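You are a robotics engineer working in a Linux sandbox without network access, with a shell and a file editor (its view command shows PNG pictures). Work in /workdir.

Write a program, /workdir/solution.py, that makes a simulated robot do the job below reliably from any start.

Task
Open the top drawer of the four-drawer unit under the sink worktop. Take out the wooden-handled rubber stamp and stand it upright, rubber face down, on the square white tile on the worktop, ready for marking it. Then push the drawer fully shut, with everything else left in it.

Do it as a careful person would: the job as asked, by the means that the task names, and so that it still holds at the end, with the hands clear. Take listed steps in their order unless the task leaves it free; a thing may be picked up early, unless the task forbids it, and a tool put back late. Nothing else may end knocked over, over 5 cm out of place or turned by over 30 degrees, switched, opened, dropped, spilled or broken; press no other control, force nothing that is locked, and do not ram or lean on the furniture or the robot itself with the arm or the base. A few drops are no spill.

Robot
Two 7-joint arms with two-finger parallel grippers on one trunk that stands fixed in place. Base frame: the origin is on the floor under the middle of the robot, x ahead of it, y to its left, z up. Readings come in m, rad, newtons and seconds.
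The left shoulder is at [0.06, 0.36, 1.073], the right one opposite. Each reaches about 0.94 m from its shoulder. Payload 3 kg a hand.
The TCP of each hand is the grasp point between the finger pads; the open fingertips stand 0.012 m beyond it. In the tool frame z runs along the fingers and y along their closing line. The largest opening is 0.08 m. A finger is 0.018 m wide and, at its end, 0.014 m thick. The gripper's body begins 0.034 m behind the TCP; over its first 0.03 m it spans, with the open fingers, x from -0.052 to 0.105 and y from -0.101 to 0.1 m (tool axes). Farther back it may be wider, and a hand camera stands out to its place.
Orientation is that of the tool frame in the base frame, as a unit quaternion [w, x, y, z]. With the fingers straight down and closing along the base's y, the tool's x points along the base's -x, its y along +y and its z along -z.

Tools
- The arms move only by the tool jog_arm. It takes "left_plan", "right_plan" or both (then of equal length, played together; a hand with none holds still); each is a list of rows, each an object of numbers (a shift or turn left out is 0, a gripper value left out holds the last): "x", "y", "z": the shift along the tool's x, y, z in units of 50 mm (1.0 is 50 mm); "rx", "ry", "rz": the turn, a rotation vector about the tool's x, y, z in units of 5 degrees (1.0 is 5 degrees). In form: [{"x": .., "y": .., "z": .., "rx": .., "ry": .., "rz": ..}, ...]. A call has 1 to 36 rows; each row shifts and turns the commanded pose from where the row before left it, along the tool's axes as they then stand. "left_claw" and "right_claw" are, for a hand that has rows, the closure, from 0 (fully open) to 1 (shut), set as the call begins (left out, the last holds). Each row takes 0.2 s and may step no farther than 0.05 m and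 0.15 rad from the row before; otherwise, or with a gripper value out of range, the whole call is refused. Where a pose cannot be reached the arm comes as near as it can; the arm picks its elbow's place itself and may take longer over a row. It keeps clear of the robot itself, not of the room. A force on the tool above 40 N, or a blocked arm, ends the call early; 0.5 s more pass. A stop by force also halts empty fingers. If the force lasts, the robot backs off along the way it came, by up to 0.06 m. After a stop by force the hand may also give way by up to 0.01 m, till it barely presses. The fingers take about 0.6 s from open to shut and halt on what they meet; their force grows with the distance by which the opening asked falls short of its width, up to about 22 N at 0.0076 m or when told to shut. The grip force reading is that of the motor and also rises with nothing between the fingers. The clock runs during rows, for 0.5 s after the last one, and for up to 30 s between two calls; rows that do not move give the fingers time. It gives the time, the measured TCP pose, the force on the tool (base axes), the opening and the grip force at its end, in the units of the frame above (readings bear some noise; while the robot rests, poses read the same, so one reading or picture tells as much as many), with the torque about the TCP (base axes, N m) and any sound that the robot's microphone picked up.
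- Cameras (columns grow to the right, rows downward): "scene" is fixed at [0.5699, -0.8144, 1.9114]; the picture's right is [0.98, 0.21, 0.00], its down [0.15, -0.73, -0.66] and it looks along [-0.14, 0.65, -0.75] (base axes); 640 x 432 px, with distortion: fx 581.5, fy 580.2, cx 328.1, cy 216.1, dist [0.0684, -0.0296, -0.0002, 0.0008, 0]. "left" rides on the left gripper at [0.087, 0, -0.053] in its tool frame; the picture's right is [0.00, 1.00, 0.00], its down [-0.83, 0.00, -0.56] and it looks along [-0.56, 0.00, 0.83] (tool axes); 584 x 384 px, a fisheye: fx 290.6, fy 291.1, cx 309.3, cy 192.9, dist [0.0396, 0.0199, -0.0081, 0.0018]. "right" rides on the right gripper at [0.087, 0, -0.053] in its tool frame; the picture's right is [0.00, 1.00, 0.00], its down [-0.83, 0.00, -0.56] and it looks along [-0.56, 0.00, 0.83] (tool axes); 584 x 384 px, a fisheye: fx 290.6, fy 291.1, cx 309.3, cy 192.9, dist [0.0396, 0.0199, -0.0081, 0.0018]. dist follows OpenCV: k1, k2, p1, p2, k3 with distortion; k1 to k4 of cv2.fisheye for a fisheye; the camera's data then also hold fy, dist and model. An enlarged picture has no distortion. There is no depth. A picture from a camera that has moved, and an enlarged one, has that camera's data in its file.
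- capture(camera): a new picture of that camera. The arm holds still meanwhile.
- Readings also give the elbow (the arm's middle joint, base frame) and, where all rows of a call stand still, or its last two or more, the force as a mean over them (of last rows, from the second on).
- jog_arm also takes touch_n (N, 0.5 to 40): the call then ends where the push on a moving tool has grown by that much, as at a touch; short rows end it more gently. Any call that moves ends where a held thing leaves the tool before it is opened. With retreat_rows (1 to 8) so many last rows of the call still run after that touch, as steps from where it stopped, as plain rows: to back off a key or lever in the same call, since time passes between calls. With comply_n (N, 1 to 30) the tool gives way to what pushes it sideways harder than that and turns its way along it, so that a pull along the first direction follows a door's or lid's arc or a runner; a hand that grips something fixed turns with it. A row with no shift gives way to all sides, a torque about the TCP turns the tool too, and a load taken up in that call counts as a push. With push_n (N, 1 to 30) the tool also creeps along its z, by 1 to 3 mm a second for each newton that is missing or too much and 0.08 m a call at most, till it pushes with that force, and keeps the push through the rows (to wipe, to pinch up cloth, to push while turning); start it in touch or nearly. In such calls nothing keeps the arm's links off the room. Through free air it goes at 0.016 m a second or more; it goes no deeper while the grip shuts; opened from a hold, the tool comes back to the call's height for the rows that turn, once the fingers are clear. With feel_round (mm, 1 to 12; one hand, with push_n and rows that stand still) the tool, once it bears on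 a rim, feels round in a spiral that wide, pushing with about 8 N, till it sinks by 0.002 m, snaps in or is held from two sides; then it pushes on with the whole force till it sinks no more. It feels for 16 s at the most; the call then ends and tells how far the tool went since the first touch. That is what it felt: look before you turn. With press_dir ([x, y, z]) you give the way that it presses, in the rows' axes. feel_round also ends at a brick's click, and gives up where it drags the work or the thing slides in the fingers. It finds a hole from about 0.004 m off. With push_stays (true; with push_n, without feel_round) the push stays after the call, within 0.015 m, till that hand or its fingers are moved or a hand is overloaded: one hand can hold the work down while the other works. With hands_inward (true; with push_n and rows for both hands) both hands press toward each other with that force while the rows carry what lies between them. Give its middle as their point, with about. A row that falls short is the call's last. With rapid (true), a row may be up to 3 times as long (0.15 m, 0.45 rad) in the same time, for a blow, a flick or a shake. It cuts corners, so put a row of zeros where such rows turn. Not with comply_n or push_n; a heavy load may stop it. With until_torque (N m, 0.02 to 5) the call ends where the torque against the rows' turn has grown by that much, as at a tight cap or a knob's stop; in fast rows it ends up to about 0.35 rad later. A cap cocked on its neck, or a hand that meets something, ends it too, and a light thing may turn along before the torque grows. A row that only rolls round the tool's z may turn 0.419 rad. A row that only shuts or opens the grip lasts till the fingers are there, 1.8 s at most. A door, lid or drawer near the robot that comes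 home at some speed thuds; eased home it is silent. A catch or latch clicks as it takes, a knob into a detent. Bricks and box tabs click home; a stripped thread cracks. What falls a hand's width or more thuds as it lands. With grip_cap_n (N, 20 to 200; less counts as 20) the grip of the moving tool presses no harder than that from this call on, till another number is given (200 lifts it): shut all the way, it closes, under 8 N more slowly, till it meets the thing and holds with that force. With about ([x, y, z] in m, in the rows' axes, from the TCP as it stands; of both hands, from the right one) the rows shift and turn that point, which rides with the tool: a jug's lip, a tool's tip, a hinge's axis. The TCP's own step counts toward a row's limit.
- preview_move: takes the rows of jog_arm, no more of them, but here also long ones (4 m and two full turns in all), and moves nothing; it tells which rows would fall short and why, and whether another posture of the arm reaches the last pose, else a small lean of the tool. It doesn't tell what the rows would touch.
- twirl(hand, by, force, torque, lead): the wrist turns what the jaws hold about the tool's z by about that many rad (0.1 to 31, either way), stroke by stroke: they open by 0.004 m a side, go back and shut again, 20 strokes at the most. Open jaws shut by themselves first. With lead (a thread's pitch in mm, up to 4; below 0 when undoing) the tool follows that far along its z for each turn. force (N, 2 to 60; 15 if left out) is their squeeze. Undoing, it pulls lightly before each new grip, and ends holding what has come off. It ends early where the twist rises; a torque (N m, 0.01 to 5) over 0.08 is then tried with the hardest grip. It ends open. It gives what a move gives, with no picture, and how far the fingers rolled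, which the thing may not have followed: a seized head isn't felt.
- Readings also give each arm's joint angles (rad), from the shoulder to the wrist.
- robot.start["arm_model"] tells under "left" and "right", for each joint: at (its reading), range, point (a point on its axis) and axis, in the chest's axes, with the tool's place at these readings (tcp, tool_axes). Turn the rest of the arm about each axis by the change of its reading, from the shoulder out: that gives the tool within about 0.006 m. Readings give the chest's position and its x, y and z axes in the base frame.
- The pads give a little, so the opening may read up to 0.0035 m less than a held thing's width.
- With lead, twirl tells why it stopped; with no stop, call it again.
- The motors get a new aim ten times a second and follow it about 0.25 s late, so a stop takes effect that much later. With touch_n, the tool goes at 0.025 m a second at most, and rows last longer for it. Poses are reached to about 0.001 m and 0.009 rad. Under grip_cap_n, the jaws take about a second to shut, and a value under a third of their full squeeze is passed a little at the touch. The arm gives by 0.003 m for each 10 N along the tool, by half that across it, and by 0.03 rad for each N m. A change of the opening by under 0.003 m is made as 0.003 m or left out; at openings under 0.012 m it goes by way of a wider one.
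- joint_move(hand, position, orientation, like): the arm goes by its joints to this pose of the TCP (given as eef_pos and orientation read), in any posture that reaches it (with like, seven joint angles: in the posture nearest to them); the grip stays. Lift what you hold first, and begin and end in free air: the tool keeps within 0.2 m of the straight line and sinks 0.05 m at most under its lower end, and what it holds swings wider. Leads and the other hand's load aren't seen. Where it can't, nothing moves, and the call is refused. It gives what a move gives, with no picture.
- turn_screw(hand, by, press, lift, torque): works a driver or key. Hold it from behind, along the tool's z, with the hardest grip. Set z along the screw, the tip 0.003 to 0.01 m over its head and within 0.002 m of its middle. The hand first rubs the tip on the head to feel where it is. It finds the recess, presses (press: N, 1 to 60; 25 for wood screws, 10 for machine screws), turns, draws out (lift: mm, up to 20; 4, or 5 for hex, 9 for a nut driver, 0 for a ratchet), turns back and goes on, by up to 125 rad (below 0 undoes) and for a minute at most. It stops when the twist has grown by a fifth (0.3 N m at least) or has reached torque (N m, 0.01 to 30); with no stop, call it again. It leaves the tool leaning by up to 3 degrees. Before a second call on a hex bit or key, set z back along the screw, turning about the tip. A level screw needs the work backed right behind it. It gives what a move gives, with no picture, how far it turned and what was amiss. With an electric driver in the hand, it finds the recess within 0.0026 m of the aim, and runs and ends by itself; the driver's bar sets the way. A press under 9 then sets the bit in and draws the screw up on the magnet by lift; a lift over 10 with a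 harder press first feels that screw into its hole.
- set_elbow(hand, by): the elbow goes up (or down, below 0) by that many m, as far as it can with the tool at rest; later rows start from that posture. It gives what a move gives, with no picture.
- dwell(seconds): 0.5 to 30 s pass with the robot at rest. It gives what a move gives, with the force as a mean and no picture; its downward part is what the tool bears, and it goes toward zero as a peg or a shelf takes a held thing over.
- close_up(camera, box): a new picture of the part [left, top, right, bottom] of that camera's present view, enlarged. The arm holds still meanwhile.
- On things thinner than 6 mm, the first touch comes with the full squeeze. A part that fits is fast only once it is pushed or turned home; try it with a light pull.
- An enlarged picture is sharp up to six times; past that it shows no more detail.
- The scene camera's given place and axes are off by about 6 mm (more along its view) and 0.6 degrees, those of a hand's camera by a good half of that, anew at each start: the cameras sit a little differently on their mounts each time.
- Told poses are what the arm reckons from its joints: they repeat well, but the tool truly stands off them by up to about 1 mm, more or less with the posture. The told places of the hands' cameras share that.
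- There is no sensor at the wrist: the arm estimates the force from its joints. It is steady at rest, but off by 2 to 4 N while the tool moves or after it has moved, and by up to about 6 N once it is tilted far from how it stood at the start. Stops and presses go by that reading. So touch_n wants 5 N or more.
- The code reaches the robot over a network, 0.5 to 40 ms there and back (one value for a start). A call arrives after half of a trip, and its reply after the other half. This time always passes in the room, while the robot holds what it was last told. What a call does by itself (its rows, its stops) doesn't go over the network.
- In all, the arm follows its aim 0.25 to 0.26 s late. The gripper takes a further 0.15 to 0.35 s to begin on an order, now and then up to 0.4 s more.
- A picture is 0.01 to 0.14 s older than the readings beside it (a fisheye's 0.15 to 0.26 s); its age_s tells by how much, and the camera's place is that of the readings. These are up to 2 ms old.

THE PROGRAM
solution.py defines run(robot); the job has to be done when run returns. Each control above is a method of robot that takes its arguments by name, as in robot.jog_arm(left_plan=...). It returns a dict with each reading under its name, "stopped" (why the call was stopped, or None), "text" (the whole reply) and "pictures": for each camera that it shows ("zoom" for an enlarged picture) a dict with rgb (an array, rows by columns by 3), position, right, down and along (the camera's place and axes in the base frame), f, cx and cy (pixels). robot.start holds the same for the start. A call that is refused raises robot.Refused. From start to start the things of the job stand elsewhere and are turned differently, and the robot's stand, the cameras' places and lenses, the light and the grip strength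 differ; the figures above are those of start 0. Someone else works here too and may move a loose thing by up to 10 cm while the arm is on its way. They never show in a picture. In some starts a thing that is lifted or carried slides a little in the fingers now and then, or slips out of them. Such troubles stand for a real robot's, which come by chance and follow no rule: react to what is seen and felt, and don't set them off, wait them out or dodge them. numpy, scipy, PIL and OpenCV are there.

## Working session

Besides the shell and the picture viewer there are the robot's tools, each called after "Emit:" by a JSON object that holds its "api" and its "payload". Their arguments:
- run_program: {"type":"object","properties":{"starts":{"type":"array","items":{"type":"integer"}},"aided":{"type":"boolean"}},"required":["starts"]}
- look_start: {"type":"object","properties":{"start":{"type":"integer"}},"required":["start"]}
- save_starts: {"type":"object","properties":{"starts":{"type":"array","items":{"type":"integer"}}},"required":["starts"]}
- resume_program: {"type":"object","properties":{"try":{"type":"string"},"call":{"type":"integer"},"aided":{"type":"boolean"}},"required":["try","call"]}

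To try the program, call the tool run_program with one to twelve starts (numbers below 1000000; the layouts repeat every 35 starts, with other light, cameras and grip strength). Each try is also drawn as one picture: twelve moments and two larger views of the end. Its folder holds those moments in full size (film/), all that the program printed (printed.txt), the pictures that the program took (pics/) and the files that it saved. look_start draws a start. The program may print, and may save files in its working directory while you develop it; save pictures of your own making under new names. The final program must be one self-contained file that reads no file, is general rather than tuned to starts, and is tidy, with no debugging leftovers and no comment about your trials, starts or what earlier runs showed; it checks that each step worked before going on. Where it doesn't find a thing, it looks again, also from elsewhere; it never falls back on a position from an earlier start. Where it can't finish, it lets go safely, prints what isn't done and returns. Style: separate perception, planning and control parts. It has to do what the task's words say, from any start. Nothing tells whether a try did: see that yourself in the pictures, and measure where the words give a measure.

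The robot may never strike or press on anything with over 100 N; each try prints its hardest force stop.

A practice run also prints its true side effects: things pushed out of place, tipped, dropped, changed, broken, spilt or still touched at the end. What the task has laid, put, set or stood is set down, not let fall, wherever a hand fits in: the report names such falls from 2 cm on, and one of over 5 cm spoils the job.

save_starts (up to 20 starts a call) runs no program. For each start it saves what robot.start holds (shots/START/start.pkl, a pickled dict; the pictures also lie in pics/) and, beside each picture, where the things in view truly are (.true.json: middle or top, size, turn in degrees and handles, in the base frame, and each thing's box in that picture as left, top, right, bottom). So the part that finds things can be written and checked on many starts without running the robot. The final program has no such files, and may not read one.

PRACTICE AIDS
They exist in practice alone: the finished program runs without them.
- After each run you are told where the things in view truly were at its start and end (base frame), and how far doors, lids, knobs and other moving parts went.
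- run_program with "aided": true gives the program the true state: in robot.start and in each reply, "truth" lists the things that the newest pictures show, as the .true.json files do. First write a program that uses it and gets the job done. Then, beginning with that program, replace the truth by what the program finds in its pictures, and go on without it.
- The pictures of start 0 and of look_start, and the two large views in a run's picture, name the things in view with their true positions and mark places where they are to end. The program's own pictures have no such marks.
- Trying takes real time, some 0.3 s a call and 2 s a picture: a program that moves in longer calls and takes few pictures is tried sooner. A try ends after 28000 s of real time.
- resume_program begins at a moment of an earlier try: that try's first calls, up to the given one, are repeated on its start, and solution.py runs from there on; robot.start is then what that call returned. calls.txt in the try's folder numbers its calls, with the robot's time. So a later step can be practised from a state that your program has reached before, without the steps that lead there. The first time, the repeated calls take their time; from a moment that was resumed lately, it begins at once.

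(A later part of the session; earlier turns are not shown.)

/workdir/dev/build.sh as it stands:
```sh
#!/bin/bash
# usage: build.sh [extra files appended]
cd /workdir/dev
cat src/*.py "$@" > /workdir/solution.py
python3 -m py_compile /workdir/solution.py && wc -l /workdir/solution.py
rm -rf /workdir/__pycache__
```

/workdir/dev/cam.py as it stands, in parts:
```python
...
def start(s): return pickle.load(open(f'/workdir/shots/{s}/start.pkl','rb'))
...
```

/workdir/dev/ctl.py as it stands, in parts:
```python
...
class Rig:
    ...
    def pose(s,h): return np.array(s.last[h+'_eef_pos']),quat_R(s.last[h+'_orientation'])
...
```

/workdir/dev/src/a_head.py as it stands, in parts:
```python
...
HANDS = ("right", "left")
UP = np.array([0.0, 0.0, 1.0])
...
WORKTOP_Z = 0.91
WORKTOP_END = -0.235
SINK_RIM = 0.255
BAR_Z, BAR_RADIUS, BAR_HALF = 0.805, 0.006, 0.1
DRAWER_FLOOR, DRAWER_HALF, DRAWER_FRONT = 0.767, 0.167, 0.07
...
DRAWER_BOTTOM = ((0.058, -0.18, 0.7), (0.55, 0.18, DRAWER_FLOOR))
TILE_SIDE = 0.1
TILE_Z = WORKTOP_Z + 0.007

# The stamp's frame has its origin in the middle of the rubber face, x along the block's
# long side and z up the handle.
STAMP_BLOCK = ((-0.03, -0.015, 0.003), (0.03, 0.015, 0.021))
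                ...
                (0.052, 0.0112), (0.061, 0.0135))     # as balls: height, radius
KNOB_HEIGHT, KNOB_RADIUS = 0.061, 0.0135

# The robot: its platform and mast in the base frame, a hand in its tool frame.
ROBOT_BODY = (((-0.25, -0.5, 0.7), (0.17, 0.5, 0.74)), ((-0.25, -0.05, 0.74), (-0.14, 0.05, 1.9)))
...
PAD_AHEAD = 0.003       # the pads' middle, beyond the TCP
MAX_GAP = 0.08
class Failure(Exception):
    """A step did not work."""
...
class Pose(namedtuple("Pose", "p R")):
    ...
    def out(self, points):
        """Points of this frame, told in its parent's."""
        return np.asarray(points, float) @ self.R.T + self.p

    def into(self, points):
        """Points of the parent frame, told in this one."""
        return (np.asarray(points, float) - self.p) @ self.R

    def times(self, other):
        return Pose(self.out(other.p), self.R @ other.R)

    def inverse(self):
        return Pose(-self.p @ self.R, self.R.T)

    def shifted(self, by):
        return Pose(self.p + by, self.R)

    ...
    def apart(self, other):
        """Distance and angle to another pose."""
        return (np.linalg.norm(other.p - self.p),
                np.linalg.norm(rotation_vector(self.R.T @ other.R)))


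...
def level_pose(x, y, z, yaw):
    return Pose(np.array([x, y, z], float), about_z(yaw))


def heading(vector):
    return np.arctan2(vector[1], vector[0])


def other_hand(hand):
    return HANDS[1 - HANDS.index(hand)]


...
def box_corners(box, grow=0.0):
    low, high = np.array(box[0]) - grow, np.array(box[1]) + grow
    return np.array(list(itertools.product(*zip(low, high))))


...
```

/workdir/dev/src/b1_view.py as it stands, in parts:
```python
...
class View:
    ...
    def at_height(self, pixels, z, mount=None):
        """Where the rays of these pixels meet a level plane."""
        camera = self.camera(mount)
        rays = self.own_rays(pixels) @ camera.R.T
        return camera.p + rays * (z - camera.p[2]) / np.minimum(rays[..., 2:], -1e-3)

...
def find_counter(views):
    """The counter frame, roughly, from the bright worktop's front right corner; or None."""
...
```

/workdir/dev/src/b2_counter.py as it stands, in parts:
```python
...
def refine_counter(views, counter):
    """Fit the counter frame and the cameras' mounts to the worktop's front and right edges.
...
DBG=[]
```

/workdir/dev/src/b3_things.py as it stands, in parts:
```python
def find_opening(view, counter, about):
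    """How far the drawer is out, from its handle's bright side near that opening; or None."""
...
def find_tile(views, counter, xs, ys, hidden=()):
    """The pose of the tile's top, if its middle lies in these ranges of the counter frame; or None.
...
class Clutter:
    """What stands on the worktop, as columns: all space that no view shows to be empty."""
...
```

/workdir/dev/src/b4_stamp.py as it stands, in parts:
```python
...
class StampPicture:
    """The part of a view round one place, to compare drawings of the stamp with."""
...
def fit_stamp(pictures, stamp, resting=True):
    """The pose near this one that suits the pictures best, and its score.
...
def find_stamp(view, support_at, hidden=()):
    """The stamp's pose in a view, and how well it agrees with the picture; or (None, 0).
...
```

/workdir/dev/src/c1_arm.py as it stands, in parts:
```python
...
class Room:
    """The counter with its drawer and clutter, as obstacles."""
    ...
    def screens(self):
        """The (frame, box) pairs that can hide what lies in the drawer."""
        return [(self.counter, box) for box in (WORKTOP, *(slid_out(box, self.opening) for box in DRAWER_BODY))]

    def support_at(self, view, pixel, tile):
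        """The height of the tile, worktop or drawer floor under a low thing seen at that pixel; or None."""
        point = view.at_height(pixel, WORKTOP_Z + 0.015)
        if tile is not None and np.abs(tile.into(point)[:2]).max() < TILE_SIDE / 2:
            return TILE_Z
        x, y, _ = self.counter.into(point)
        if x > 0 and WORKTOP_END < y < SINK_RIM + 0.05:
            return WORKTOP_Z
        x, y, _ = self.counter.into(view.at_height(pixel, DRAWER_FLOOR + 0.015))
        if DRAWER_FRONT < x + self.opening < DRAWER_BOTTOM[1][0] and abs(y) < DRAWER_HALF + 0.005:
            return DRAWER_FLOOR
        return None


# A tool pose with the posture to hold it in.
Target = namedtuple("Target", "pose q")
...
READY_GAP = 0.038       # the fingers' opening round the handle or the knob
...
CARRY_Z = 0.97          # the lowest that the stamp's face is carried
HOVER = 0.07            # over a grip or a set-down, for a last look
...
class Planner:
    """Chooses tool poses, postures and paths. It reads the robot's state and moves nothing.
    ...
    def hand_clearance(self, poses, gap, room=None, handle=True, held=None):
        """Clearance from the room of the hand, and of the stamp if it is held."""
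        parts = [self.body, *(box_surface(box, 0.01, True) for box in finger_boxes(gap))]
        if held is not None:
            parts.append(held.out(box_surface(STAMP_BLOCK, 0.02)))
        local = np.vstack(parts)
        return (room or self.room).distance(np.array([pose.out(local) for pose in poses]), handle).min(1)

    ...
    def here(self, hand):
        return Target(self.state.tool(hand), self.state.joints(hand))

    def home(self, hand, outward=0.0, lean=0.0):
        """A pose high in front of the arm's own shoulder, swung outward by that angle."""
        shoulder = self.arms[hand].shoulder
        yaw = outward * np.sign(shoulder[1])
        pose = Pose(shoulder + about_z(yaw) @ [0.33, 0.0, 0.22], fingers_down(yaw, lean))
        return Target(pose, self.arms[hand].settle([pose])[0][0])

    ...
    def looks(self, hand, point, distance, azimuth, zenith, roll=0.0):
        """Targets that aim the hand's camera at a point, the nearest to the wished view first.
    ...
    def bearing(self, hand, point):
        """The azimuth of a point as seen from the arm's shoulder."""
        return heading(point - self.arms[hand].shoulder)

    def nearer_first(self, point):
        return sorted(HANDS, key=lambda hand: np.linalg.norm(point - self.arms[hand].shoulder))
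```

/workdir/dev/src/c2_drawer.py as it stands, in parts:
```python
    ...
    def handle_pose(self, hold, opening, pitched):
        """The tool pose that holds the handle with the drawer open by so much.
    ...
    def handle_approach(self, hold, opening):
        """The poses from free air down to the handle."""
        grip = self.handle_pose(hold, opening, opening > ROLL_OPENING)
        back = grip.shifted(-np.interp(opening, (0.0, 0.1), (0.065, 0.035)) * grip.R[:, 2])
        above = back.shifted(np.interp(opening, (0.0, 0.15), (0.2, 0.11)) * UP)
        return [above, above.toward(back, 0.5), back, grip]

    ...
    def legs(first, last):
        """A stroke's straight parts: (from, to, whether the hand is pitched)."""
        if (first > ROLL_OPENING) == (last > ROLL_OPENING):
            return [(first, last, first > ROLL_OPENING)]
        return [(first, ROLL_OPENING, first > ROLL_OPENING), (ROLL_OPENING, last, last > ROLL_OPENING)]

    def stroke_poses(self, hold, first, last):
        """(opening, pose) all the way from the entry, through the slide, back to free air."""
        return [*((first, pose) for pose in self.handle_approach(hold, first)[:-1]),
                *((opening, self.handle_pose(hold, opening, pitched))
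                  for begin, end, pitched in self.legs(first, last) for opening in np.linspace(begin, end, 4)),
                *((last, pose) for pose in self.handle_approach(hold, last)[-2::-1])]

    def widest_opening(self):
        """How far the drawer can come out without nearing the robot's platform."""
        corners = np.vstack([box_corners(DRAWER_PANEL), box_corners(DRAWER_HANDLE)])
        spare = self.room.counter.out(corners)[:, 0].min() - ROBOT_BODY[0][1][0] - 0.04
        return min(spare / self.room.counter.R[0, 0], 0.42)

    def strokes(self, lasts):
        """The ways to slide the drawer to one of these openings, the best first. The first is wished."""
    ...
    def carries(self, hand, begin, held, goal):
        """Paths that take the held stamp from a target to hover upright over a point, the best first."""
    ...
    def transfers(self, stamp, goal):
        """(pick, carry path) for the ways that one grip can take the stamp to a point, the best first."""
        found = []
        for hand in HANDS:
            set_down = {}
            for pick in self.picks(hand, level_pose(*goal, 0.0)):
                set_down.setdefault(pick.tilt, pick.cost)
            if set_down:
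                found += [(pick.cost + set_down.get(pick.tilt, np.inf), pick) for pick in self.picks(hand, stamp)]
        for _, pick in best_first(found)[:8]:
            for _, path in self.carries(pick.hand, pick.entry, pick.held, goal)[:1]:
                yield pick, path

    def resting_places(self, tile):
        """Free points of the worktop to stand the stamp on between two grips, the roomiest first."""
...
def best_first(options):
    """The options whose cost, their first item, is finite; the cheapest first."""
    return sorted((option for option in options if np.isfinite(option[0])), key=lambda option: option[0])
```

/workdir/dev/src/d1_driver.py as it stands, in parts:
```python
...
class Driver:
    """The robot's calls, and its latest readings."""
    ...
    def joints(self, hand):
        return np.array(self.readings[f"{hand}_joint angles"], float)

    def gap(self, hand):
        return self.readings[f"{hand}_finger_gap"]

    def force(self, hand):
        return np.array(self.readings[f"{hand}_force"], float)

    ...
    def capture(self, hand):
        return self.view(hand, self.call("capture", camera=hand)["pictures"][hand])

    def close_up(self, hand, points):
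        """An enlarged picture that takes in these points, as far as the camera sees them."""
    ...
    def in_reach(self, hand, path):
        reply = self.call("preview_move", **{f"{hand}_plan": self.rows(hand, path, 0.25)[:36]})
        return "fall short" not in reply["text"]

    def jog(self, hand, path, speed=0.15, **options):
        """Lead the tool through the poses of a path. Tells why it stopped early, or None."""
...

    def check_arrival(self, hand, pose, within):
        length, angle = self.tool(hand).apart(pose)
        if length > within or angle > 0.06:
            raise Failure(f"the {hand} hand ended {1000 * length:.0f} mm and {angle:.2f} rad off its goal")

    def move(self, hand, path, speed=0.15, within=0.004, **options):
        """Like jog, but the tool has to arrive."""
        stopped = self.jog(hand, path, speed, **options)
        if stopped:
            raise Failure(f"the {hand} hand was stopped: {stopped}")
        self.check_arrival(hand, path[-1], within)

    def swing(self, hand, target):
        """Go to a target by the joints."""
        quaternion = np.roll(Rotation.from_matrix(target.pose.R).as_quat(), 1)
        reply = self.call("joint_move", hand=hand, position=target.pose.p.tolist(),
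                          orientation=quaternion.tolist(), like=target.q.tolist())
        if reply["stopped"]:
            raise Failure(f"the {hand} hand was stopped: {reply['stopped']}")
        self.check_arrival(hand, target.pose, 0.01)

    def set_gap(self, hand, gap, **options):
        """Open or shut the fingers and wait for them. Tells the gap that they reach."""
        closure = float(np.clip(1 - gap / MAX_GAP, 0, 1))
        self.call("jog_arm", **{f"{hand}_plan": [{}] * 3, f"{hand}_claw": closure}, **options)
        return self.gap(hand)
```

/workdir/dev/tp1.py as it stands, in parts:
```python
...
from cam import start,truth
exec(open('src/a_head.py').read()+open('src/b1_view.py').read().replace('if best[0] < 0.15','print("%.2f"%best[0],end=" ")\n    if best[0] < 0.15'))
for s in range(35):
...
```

```bash
cd /workdir/dev; python3 - <<'E'
s=open('src/d1_driver.py').read()
a=s.index('    def check_arrival('); b=s.index('    def swing(')
s=s[:a]+'''    def check_arrival(self, hand, pose, within):
        length, angle = self.tool(hand).apart(pose)
        if length > within or angle > 0.06:
            raise Failure(f"the {hand} hand ended {1000 * length:.0f} mm and {angle:.2f} rad off its goal")

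    def move(self, hand, path, speed=0.15):
        """Like jog, through free air: the tool has to arrive, and a small miss is made good."""
        stopped = self.jog(hand, path, speed)
        if not stopped and 0.002 < self.tool(hand).apart(path[-1])[0] < 0.015:
            stopped = self.jog(hand, path[-1:], 0.04)
        if stopped:
            raise Failure(f"the {hand} hand was stopped: {stopped}")
        self.check_arrival(hand, path[-1], 0.005)

'''+s[b:]
open('src/d1_driver.py','w').write(s)
E
cat > src/d2_job.py <<'E'
class Job:
    """The steps of the job. Each looks, acts and checks, and raises Failure with the hands free."""

    OPENINGS = (0.3, 0.27, 0.24)
    # Views of the worktop from well apart: distance, azimuth off the middle one, zenith, roll.
    SURVEY = ((0.4, -0.7, 0.5, 0.6), (0.42, 0.0, 0.65, 0.0), (0.4, 0.7, 0.5, -0.6))

    def __init__(self, robot):
        self.driver = Driver(robot)
        self.planner = Planner(robot.start, self.driver)
        self.overviews = [self.driver.view(hand, robot.start["pictures"][hand]) for hand in HANDS]
        self.setbacks = 0           # failed attempts at the present step
        self.handle_bias = None     # what the pictures tell of the shut drawer's opening
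        self.tile = None
        self.stamp = None           # where it was last seen or left

    @property
    def room(self):
        return self.planner.room

    def attempt(self, step, tries):
        """Do a step, anew after each failure. Tells whether it worked."""
        for self.setbacks in range(tries):
            try:
                step()
                return True
            except Failure as failure:
                print(f"Setback: {failure}.")
        return False

    def options(self, ranked):
        """The best few of some ranked options, beginning with another one after each setback."""
        ranked = list(itertools.islice(ranked, 3 * self.setbacks + 8))
        skipped = min(3 * max(self.setbacks - 1, 0), len(ranked) // 2)
        return ranked[skipped:] + ranked[:skipped]

    # ---- moves through free air ----

    def park(self, hand):
        if self.driver.tool(hand).apart(self.planner.parked[hand].pose)[0] > 0.02:
            if not self.travel(hand, self.planner.parked[hand]):
                raise Failure(f"the {hand} arm finds no way back")

    def travel(self, hand, target):
        """Take an arm to a target, if there is a clear way. Tells whether it went."""
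        route = self.planner.route(hand, target)
        for stop in route or ():
            self.driver.swing(hand, stop)
        return route is not None

    def go(self, hand, target):
        self.park(other_hand(hand))
        return self.travel(hand, target)

    def aim(self, hand, point, *wish):
        """Bring a hand's camera to look at a point. Tells whether it got there."""
        return any(self.go(hand, target) for target in itertools.islice(self.planner.looks(hand, point, *wish), 6))

    def views_of(self, middle, size, zenith, asides=(0.0, 0.7, -0.7), distance=0.36):
        """Enlarged pictures of a level patch of the counter frame, from one side after another."""
        counter = self.room.counter
        point, corners = counter.out(middle), counter.out(middle + box_corners((-np.r_[size, 0] / 2, np.r_[size, 0] / 2)))
        for hand in self.planner.nearer_first(point):
            for aside in asides:
                if self.aim(hand, point, distance, heading(counter.R[:, 0]) + aside, zenith):
                    if self.driver.gap(hand) < MAX_GAP - 0.005:
                        self.driver.set_gap(hand, MAX_GAP)
                    yield self.driver.close_up(hand, corners)

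    # ---- the counter ----

    def survey(self):
        """Find the counter, the tile and whatever else stands on the worktop."""
        driver, planner = self.driver, self.planner
        for hand in HANDS:
            driver.swing(hand, planner.home(hand, (-0.3, 0.1, 0.4)[self.setbacks % 3], 0.2 + 0.1 * self.setbacks))
            self.overviews.append(driver.capture(hand))
        counter = find_counter(self.overviews)
        if counter is None:
            raise Failure("the worktop's corner is not in sight")
        planner.room = Room(counter)
        middle = counter.out([0.15, -0.03, WORKTOP_Z])
        corners = counter.out(box_corners(((-0.03, -0.26, WORKTOP_Z), (0.44, 0.25, WORKTOP_Z))))
        views = []
        for hand in HANDS:
            azimuth = (planner.bearing(hand, middle) + heading(counter.R[:, 0])) / 2 + 0.15 * self.setbacks
            for distance, aside, zenith, roll in self.SURVEY:
                if self.aim(hand, middle, distance, azimuth + aside, zenith, roll):
                    views.append(driver.close_up(hand, corners))
        counter = refine_counter(views, counter) if len(views) >= 3 else None
        if counter is None:
            raise Failure("the worktop's edges are not clear in the pictures")
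        self.tile = find_tile(views, counter, *TILE_RANGES)
        if self.tile is None:
            raise Failure("the tile is not in sight")
        planner.room = Room(counter, 0.0, Clutter(views, counter))

    # ---- the drawer ----

    def measure_opening(self):
        """See how far the drawer is out."""
        room = self.room
        abouts = sorted(np.arange(0.0, 0.45, 0.09), key=lambda about: abs(about - room.opening))
        for view in self.views_of([-room.opening, 0.0, BAR_Z], (0.12, 0.36), 0.35 if room.opening < 0.1 else 0.1,
                                  (0.0, 0.4, -0.4)):
            for about in (room.opening, *abouts):
                reading = find_opening(view, room.counter, about)
                if reading is not None:
                    if self.handle_bias is None:
                        self.handle_bias = reading if abs(reading) < 0.01 else 0.0
                    room.opening = max(reading - self.handle_bias, 0.0)
                    return
        raise Failure("the drawer's handle is not in sight")

    def open_drawer(self):
        self.measure_opening()
        if self.room.opening < min(self.OPENINGS) - 0.02:
            self.slide_drawer(self.OPENINGS)
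            self.measure_opening()
        if self.room.opening < min(self.OPENINGS) - 0.02:
            raise Failure("the drawer did not come out far enough")

    def shut_drawer(self):
        self.measure_opening()
        self.slide_drawer((0.0,))
        self.measure_opening()
        if self.room.opening > 0.0025:
            raise Failure(f"the drawer is still {1000 * self.room.opening:.0f} mm out")

    def slide_drawer(self, lasts):
        """Take the handle and slide the drawer to one of these openings."""
        for stroke in self.options(self.planner.strokes(lasts)):
            hold = stroke.hold
            path = [pose for _, pose in self.planner.stroke_poses(hold, stroke.first, stroke.last)]
            if self.go(hold.hand, stroke.entry) and self.driver.in_reach(hold.hand, path[1:]):
                break
        else:
            raise Failure("no arm can slide the drawer")
        self.driver.set_gap(hold.hand, READY_GAP)
        self.driver.move(hold.hand, path[1:3])
        try:
            for _, end, pitched in self.planner.legs(stroke.first, stroke.last):
                self.take_handle(hold, pitched)
                self.slide_leg(hold, end, pitched)
        finally:
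            self.driver.set_gap(hold.hand, READY_GAP)
            back, *rest = self.planner.handle_approach(hold, self.room.opening)[-2::-1]
            self.driver.move(hold.hand, [back], 0.06)
            self.driver.move(hold.hand, rest)

    def take_handle(self, hold, pitched):
        driver, grip = self.driver, self.planner.handle_pose(hold, self.room.opening, pitched)
        if driver.gap(hold.hand) < 0.02:
            if driver.tool(hold.hand).apart(grip)[1] < 0.05:
                return
            driver.set_gap(hold.hand, READY_GAP)
        driver.move(hold.hand, [grip], 0.05)
        if abs(driver.set_gap(hold.hand, 0.0) - 2 * BAR_RADIUS) > 0.005:
            raise Failure("the fingers missed the handle")

    def slide_leg(self, hold, end, pitched):
        """Slide the held drawer straight to an opening. Home, it is eased in and pressed."""
        driver, planner, hand = self.driver, self.planner, hold.hand

        def slide(opening, speed, **options):
            stopped = driver.jog(hand, [planner.handle_pose(hold, opening, pitched)], speed, **options)
            pads = driver.tool(hand).out([0.0, 0.0, PAD_AHEAD])
            self.room.opening = max(-self.room.counter.into(pads)[0], 0.0)
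            return stopped

        if end > 0 or self.room.opening > 0.04:
            stopped = slide(max(end, 0.03), 0.06)
            if stopped or driver.gap(hand) < BAR_RADIUS or abs(self.room.opening - max(end, 0.03)) > 0.015:
                raise Failure(f"the drawer did not follow the hand ({stopped or 'it slipped or fell short'})")
        if end == 0:
            slide(-0.005, 0.015, touch_n=12 if self.setbacks == 0 else 30)

    # ---- finding the tile and the stamp ----

    def tile_near(self, views, stamp):
        """The tile's pose in views of its last known place, with the stamp there or over it; or None."""
        x, y, _ = self.room.counter.into(self.tile.p)
        hidden = [(stamp, box) for box in STAMP_BOXES]
        return find_tile(views, self.room.counter, (x - 0.12, x + 0.12), (y - 0.12, y + 0.12), hidden)

    def locate_tile(self, views):
        """Find the tile again: in these views, or else in new ones of the whole worktop."""
        tile = self.tile_near(views, self.stamp)
        more = self.views_of([*np.mean(TILE_RANGES, 1), WORKTOP_Z], (0.5, 0.5), 0.5, distance=0.42)
        views = []
        while tile is None:
            views.append(next(more, None))
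            if views[-1] is None:
                raise Failure("the tile is not in sight")
            tile = find_tile(views, self.room.counter, *TILE_RANGES, [(self.stamp, box) for box in STAMP_BOXES])
        self.tile = tile

    def stamp_places(self):
        """For each place where the stamp may be, the likeliest first: a source of views of it."""
        opening, places = self.room.opening, []
        if opening > 0.1:
            places.append(([(DRAWER_FRONT - opening) / 2, 0.0, DRAWER_FLOOR + 0.015], (opening - 0.05, 0.33), 0.1))
        places.append(([0.2, 0.0, WORKTOP_Z], (0.45, 0.5), 0.5))
        if self.stamp is not None and self.stamp.p[2] > WORKTOP_Z - 0.02:
            places.insert(0, (self.room.counter.into(self.stamp.p), (0.28, 0.28), 0.5))
        return [self.views_of(*place, asides=(0.35, -0.35, 0.9, -0.9)) for place in places]

    def see_stamp(self, view):
        """The stamp's pose in a view and the picture round it, if it is surely there; or None."""
        hidden = self.room.screens()
        stamp, agreement = find_stamp(view, lambda pixel: self.room.support_at(view, pixel, self.tile), hidden)
        return (stamp, StampPicture(view, stamp.out(np.mean(STAMP_BLOCK, 0)), hidden)) if agreement > 0.6 else None

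    def locate_stamp(self):
        """Find the stamp in two views that agree. Tells these views, or None if it is not seen."""
        sources = self.stamp_places()
        for patience in (2, 6):
            for source in sources:
                earlier, misses = None, 0
                for view in source:
                    seen = self.see_stamp(view)
                    if seen is None:
                        misses += 1
                        if misses >= patience:
                            break
                        continue
                    stamp = earlier and reconcile(earlier[1:], seen)
                    if stamp:
                        self.stamp = stamp
                        return [earlier[0], view]
                    earlier = (view, *seen)
        return None

    # ---- moving the stamp ----

    def stand_stamp(self):
        """Move the stamp till it is seen to stand on the tile."""
        for _ in range(4):
            views = self.locate_stamp()
            if views is None:
                self.widen_drawer()
                continue
            if self.stamp.p[2] > WORKTOP_Z - 0.02:
                self.locate_tile(views)
                if stands_on(self.stamp, self.tile):
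                    return
            if not self.move_stamp():
                self.widen_drawer()
        raise Failure("the stamp does not stand on the tile yet")

    def widen_drawer(self):
        wider = [self.room.opening + more for more in (0.1, 0.07, 0.04)]
        if self.room.opening < 0.1 or wider[-1] > self.planner.widest_opening():
            raise Failure("the stamp is out of sight or out of reach")
        self.slide_drawer(wider)
        self.measure_opening()

    def move_stamp(self):
        """Take the stamp to the tile, or to a place for a better grip. Tells whether an arm could."""
        places = [place for place in self.planner.resting_places(self.tile)
                  if np.linalg.norm(place - self.stamp.p) > 0.03][:3]
        for goal in (self.tile.p, *places):
            for pick in self.options(self.planner.transfers(self.stamp, goal)):
                hand, down = pick.hand, [self.planner.over(pick.grip, HOVER), pick.grip]
                if self.go(hand, pick.entry) and self.driver.in_reach(hand, down):
                    held = self.take_stamp(pick)
                    self.deliver(hand, held, goal)
                    return True
        return False

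    def holds_stamp(self, hand):
        return 0.012 < self.driver.gap(hand) < 2 * KNOB_RADIUS + 0.004

    def take_stamp(self, pick):
        """Look once more, grip the knob and lift. Tells the stamp's pose in the tool's frame."""
        driver, over, hand, grip = self.driver, self.planner.over, pick.hand, pick.grip
        driver.move(hand, [over(grip, HOVER)])
        try:
            stamp = check_stamp(driver.capture(hand), self.stamp, self.room.screens())
            if stamp is None:
                raise Failure("the stamp is no longer where it was seen")
            grip = grip.shifted(stamp.out(KNOB_HEIGHT * UP) - self.stamp.out(KNOB_HEIGHT * UP))
            self.stamp = stamp
            driver.set_gap(hand, READY_GAP)
            driver.move(hand, [over(grip, 0.035)], 0.08)
            driver.jog(hand, [grip], 0.02, touch_n=7)
            driver.check_arrival(hand, grip, 0.004)
            driver.set_gap(hand, 0.0)
            if not self.holds_stamp(hand):
                raise Failure("the fingers missed the stamp")
        except Failure:
            self.let_go(hand, pick.entry.pose.p[2])
            raise
        held = driver.tool(hand).inverse().times(stamp)
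        driver.jog(hand, [grip.shifted(0.025 * UP), over(grip, HOVER), pick.entry.pose], 0.08)
        return held

    def let_go(self, hand, level):
        """Open the fingers and rise to that height."""
        self.driver.set_gap(hand, max(READY_GAP, self.driver.gap(hand)))
        tool = self.driver.tool(hand)
        self.driver.move(hand, [self.planner.over(tool, 0.03)], 0.04)
        rise = max(level - tool.p[2], 0.03)
        self.driver.move(hand, [self.planner.over(tool, height) for height in (min(rise, HOVER), rise)])

    def carry(self, hand, held, goal):
        """Bring the held stamp to hover over a point. Tells whether the arm could."""
        for _, path in self.planner.carries(hand, self.planner.here(hand), held, goal)[:6]:
            if self.driver.in_reach(hand, [*path, path[-1].shifted(-HOVER * UP)]):
                self.driver.jog(hand, path, 0.12)
                self.stamp = self.driver.tool(hand).times(held)
                if not self.holds_stamp(hand):
                    raise Failure("the stamp slipped out of the fingers")
                self.driver.move(hand, path[-1:], 0.04)
                return True
        return False

    def deliver(self, hand, held, goal):
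        """Stand the held stamp at the goal. If that is the tile, it is looked at first, and followed."""
        origin = self.stamp.p
        try:
            if not self.holds_stamp(hand):
                raise Failure("the stamp slipped out of the fingers")
            there = self.carry(hand, held, goal)
            while there and goal is self.tile.p:
                tile = self.tile_near([self.driver.capture(hand)], self.stamp)
                if tile is None or np.linalg.norm(tile.p - goal) < 0.01:
                    break
                self.tile, goal = tile, tile.p
                there = self.carry(hand, held, goal)
            if not there:
                any(self.carry(hand, held, place) for place in (*self.planner.resting_places(self.tile), origin))
        finally:
            if self.holds_stamp(hand):
                self.set_down(hand, held)
            self.let_go(hand, CARRY_Z + KNOB_HEIGHT)

    def set_down(self, hand, held):
        """Lower the held stamp till it bears on what lies under it."""
        driver = self.driver
        for _ in range(4):
            tool = driver.tool(hand)
            self.stamp = tool.times(held)
            above = self.stamp.p[2] - self.room.level_under(self.stamp.p, self.tile)
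            if above < 0.004 or not self.holds_stamp(hand):
                return
            down, speed = (above - 0.02, 0.025) if above > 0.03 else (above + 0.012, 0.006)
            stopped = driver.jog(hand, [tool.shifted(-down * UP)], speed, touch_n=6)
        self.stamp = driver.tool(hand).times(held)

    def rest(self):
        for hand in HANDS:
            self.park(hand)


def run(robot):
    job = Job(robot)
    steps = (("find the counter and the tile", job.survey, 3),
             ("open the drawer", job.open_drawer, 4),
             ("stand the stamp on the tile", job.stand_stamp, 8),
             ("shut the drawer", job.shut_drawer, 4),
             ("see that the stamp still stands on the tile", job.stand_stamp, 4))
    for number, (_, step, tries) in enumerate(steps):
        if not job.attempt(step, tries):
            print("Not done: " + "; ".join(name for name, _, _ in steps[number:]) + ".")
            break
    else:
        print("The stamp stands on the tile and the drawer is shut.")
    job.attempt(job.rest, 2)
E
python3 - <<'E'
def sub(f,a,b):
    s=open(f).read(); assert s.count(a)==1,(f,a,s.count(a)); open(f,'w').write(s.replace(a,b))
sub('src/a_head.py','TILE_Z = WORKTOP_Z + 0.007\n','TILE_Z = WORKTOP_Z + 0.007\nTILE_RANGES = ((0.02, 0.48), (WORKTOP_END + 0.02, SINK_RIM - 0.02))     # of its middle, along x and y\n')
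sub('src/a_head.py','KNOB_HEIGHT, KNOB_RADIUS = 0.061, 0.0135\n','KNOB_HEIGHT, KNOB_RADIUS = 0.061, 0.0135\nSTAMP_BOXES = (((-0.03, -0.015, 0.0), (0.03, 0.015, 0.021)), ((-0.012, -0.012, 0.021), (0.012, 0.012, 0.073)))\n')
s=open('src/b4_stamp.py').read()
s+='''

def reconcile(first, second):
    """The pose that suits two sightings of the stamp (each a pose and a picture); or None."""
    pictures = [first[1], second[1]]
    if np.linalg.norm(first[1].place - second[1].place) > 0.03:
        return None
    for resting, needed in ((True, 0.8), (False, 0.7)):
        _, stamp = max((fit_stamp(pictures, pose, resting) for pose, _ in (first, second)), key=lambda fit: fit[0])
        if min(picture.agreement(stamp) for picture in pictures) > needed:
            return stamp
    return None


def check_stamp(view, stamp, hidden):
    """The stamp's pose in a new view, if it is still about where it was; or None."""
    picture = StampPicture(view, stamp.out(np.mean(STAMP_BLOCK, 0)), hidden)
    _, fitted = fit_stamp([picture], picture.slide(stamp)[1])
    near = np.linalg.norm(fitted.out(KNOB_HEIGHT * UP) - stamp.out(KNOB_HEIGHT * UP)) < 0.008
    return fitted if near and picture.agreement(fitted) > 0.65 else None


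def stands_on(stamp, tile):
    """Whether the stamp is upright with all of its face well inside the tile."""
    corners = tile.into(stamp.out(box_corners(STAMP_BLOCK)))
    return stamp.R[2, 2] > 0.98 and np.abs(corners[:, :2]).max() < TILE_SIDE / 2 - 0.003

'''
open('src/b4_stamp.py','w').write(s)
s=open('src/c1_arm.py').read()
a=s.index('    def support_at('); b=s.index('# A tool pose with')
s=s[:a]+'''    def level_under(self, point, tile):
        """The height of the tile, worktop or drawer floor under a point; or None."""
        x, y, z = self.counter.into(point)
        if z > WORKTOP_Z - 0.02 and x > 0 and WORKTOP_END < y < SINK_RIM + 0.05:
            return TILE_Z if np.abs(tile.into(point)[:2]).max() < TILE_SIDE / 2 else WORKTOP_Z
        if DRAWER_FRONT < x + self.opening < DRAWER_BOTTOM[1][0] and abs(y) < DRAWER_HALF + 0.005:
            return DRAWER_FLOOR
        return None

    def support_at(self, view, pixel, tile):
        """The height of what bears a low thing seen at that pixel; or None."""
        for height in (WORKTOP_Z, DRAWER_FLOOR):
            level = self.level_under(view.at_height(pixel, height + 0.015), tile)
            if level is not None and abs(level - height) < 0.02:
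                return level
        return None


'''+s[b:]
open('src/c1_arm.py','w').write(s)
sub('src/c2_drawer.py','''        """(pick, carry path) for the ways that one grip can take the stamp to a point, the best first."""''','''        """The picks after which the arm can take the stamp to a point, the best first."""''')
sub('src/c2_drawer.py','''        for _, pick in best_first(found)[:8]:
            for _, path in self.carries(pick.hand, pick.entry, pick.held, goal)[:1]:
                yield pick, path
''','''        return (pick for _, pick in best_first(found)[:24] if self.carries(pick.hand, pick.entry, pick.held, goal))
''')
E
cat > debug.py <<'E'


# ---- dev only ----
import pickle, time
_run = run
def run(robot):
    np.set_printoptions(precision=3, suppress=True, linewidth=200)
    log = {'views': [], 'events': []}; J = []
    trace = open('trace.txt', 'w')
    def T(*a): print(*a, file=trace, flush=True)
    def who():
        import sys
        f = sys._getframe(2); names = []
        while f:
            if isinstance(f.f_locals.get('self'), Job): names.append(f.f_code.co_name)
            f = f.f_back
        return '/'.join(n for n in names[::-1] if n not in ('attempt', '<genexpr>', 'w'))
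    init = Job.__init__
    def init2(s, r): J.append(s); init(s, r)
    Job.__init__ = init2
    call = Driver.call
    def call2(s, name, **a):
        try: r = call(s, name, **a)
        except Failure as e: T('REFUSED', name, who(), e); raise
        n = len(log['events']) + 1; log['events'].append((name, who(), r.get('truth')))
        h = a.get('hand') or a.get('camera') or ('left' if 'left_plan' in a else 'right')
        job = J[0]; c = job.room.counter if job.room else level_pose(0, 0, 0, 0)
        extra = ''
        if name == 'preview_move': extra = 'SHORT ' + ' '.join(l for l in r['text'].split('\n') if 'row' in l)[:300] if 'fall short' in r['text'] else 'ok'
        if name == 'joint_move' and np.abs(s.joints(h) - a['like']).max() > 0.15: extra = 'posture off %s' % (s.joints(h) - a['like'])
        if name in ('capture', 'close_up'):
            v = s.view(h, r['pictures']['zoom' if name == 'close_up' else h])
            log['views'].append(dict(v.__dict__, told=tuple(v.told), tool=tuple(v.tool), hand=h, who=who(), call=n, truth=r.get('truth'),
                opening=job.room.opening if job.room else 0, stamp=job.stamp and tuple(job.stamp), tile=job.tile and tuple(job.tile)))
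            extra = 'view %d' % (len(log['views']) - 1)
        snd = [l for l in r['text'].split('\n') if 'sound' in l.lower() or 'heard' in l.lower()]
        T(n, '%.0f' % s.readings['clock'], name, h[0], who(), c.into(s.tool(h).p), 'g%.4f' % s.gap(h), 'F', np.round(s.force(h) @ c.R, 1), r.get('stopped') or '', extra, *snd)
        return r
    Driver.call = call2
    G = globals()
    def wrap(name, fmt):
        f = G[name]
        def w(*a, **k):
            DBG.clear(); r = f(*a, **k); T('   ', name, fmt(r, a), np.array(DBG[-1]) if DBG else ''); return r
        G[name] = w
    def P(p):
        if p is None: return None
        c = J[0].room.counter if J[0].room else level_pose(0, 0, 0, 0)
        return '%s base %s yaw %.1f up %.2f' % (c.into(p.p), np.round(p.p[:2], 4).tolist(), np.degrees(heading(p.R[:, 0])), p.R[2, 2])
    wrap('find_counter', lambda r, a: P(r)); wrap('refine_counter', lambda r, a: P(r)); wrap('find_tile', lambda r, a: P(r))
    wrap('find_opening', lambda r, a: r and '%.4f' % r); wrap('find_stamp', lambda r, a: '%s %.2f' % (P(r[0]), r[1]))
    wrap('reconcile', lambda r, a: P(r)); wrap('check_stamp', lambda r, a: P(r))
    ts = Job.take_stamp
    def ts2(s, pick): T('    pick', pick.hand, pick.tilt, '%.2f' % pick.cost, 'room %.1f' % (1000 * s.planner.hand_clearance([pick.grip], READY_GAP)[0])); return ts(s, pick)
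    Job.take_stamp = ts2
    th = Job.take_handle
    def th2(s, hold, p): T('    hold', tuple(hold), p); return th(s, hold, p)
    Job.take_handle = th2
    t0 = time.process_time()
    try: _run(robot)
    finally:
        job = J[0]; log['mounts'] = job.driver.mounts; log['counter'] = job.room and tuple(job.room.counter)
        log['start'] = [dict(v.__dict__, told=tuple(v.told), tool=tuple(v.tool), hand=h) for h, v in zip(HANDS, job.overviews)]
        pickle.dump(log, open('log.pkl', 'wb'))
        T('cpu %.0f' % (time.process_time() - t0), job.driver.mounts)
E
./build.sh debug.py
```

```text
1647 /workdir/solution.py
```

Emit:
{"api": "run_program", "payload": {"starts": [9,1]}}

```text
start 9: the program ran to its end; ended at 1217 s after 519 calls; force stops 0; side effects: none; picture: runs/013_start9/film.png
truly, at the start (base frame, m): top worktop drawer middle [1.026, 0.063, 0.788], slid to 0.0 (shut 0.0, open 0.475); blank tile middle [0.857, -0.095, 0.913], turned 41.0 degrees; sponge middle [0.898, 0.22, 0.926]
truly, at the end (base frame, m): top worktop drawer middle [0.726, 0.063, 0.788], slid to 0.3001 (shut 0.0, open 0.475); rubber stamp middle [0.857, 0.03, 0.947], turned -154.0 degrees; blank tile middle [0.857, -0.095, 0.913], turned 41.0 degrees
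truly, parts that move: top worktop drawer slides from 0 (shut) to 475 (open) mm: 0 at the start, 0 to 300.1 on the way, 300.1 at the end; water spray trigger turns from 0 (shut) to 20 (open) degrees: -0 at the start, -0 to -0 on the way, -0 at the end; second worktop drawer slides from 0 (shut) to 475 (open) mm: 0 at the start, 0 to 0 on the way, 0 at the end; third worktop drawer slides from 0 (shut) to 475 (open) mm: 0 at the start, 0 to 0 on the way, 0 at the end
Setback: the stamp is no longer where it was seen.
Setback: the stamp is no longer where it was seen.
Setback: the stamp does not stand on the tile yet.
Setback: the stamp does not stand on the tile yet.
Setback: the stamp does not stand on the tile yet.
Setback: the stamp is no longer where it was seen.
Setback: the stamp is no longer where it was seen.
Setback: the stamp is no longer where it was seen.
Not done: stand the stamp on the tile; shut the drawer; see that the stamp still stands on the tile.

start 1: the program ran to its end; ended at 405 s after 203 calls; force stops 0; side effects: none; picture: runs/013_start1/film.png
truly, at the start (base frame, m): top worktop drawer middle [0.926, 0.164, 0.788], slid to 0.0 (shut 0.0, open 0.475); blank tile middle [0.866, -0.016, 0.913], turned 40.0 degrees; storage jar lid middle [0.998, 0.0, 1.004], turned -90.0 degrees; storage jar middle [0.998, 0.0, 0.96], turned -90.0 degrees; sponge middle [0.798, 0.32, 0.926]
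truly, at the end (base frame, m): top worktop drawer middle [0.926, 0.164, 0.788], slid to 0.0001 (shut 0.0, open 0.475); rubber stamp middle [0.863, -0.018, 0.954], turned -176.0 degrees; blank tile middle [0.866, -0.016, 0.913], turned 40.0 degrees
truly, parts that move: top worktop drawer slides from 0 (shut) to 475 (open) mm: 0 at the start, 0 to 301.2 on the way, 0.1 at the end; water spray trigger turns from 0 (shut) to 20 (open) degrees: -0 at the start, -0 to -0 on the way, -0 at the end; second worktop drawer slides from 0 (shut) to 475 (open) mm: 0 at the start, 0 to 0 on the way, 0 at the end; third worktop drawer slides from 0 (shut) to 475 (open) mm: 0 at the start, 0 to 0 on the way, 0 at the end
Setback: the stamp does not stand on the tile yet.
The stamp stands on the tile and the drawer is shut.
```

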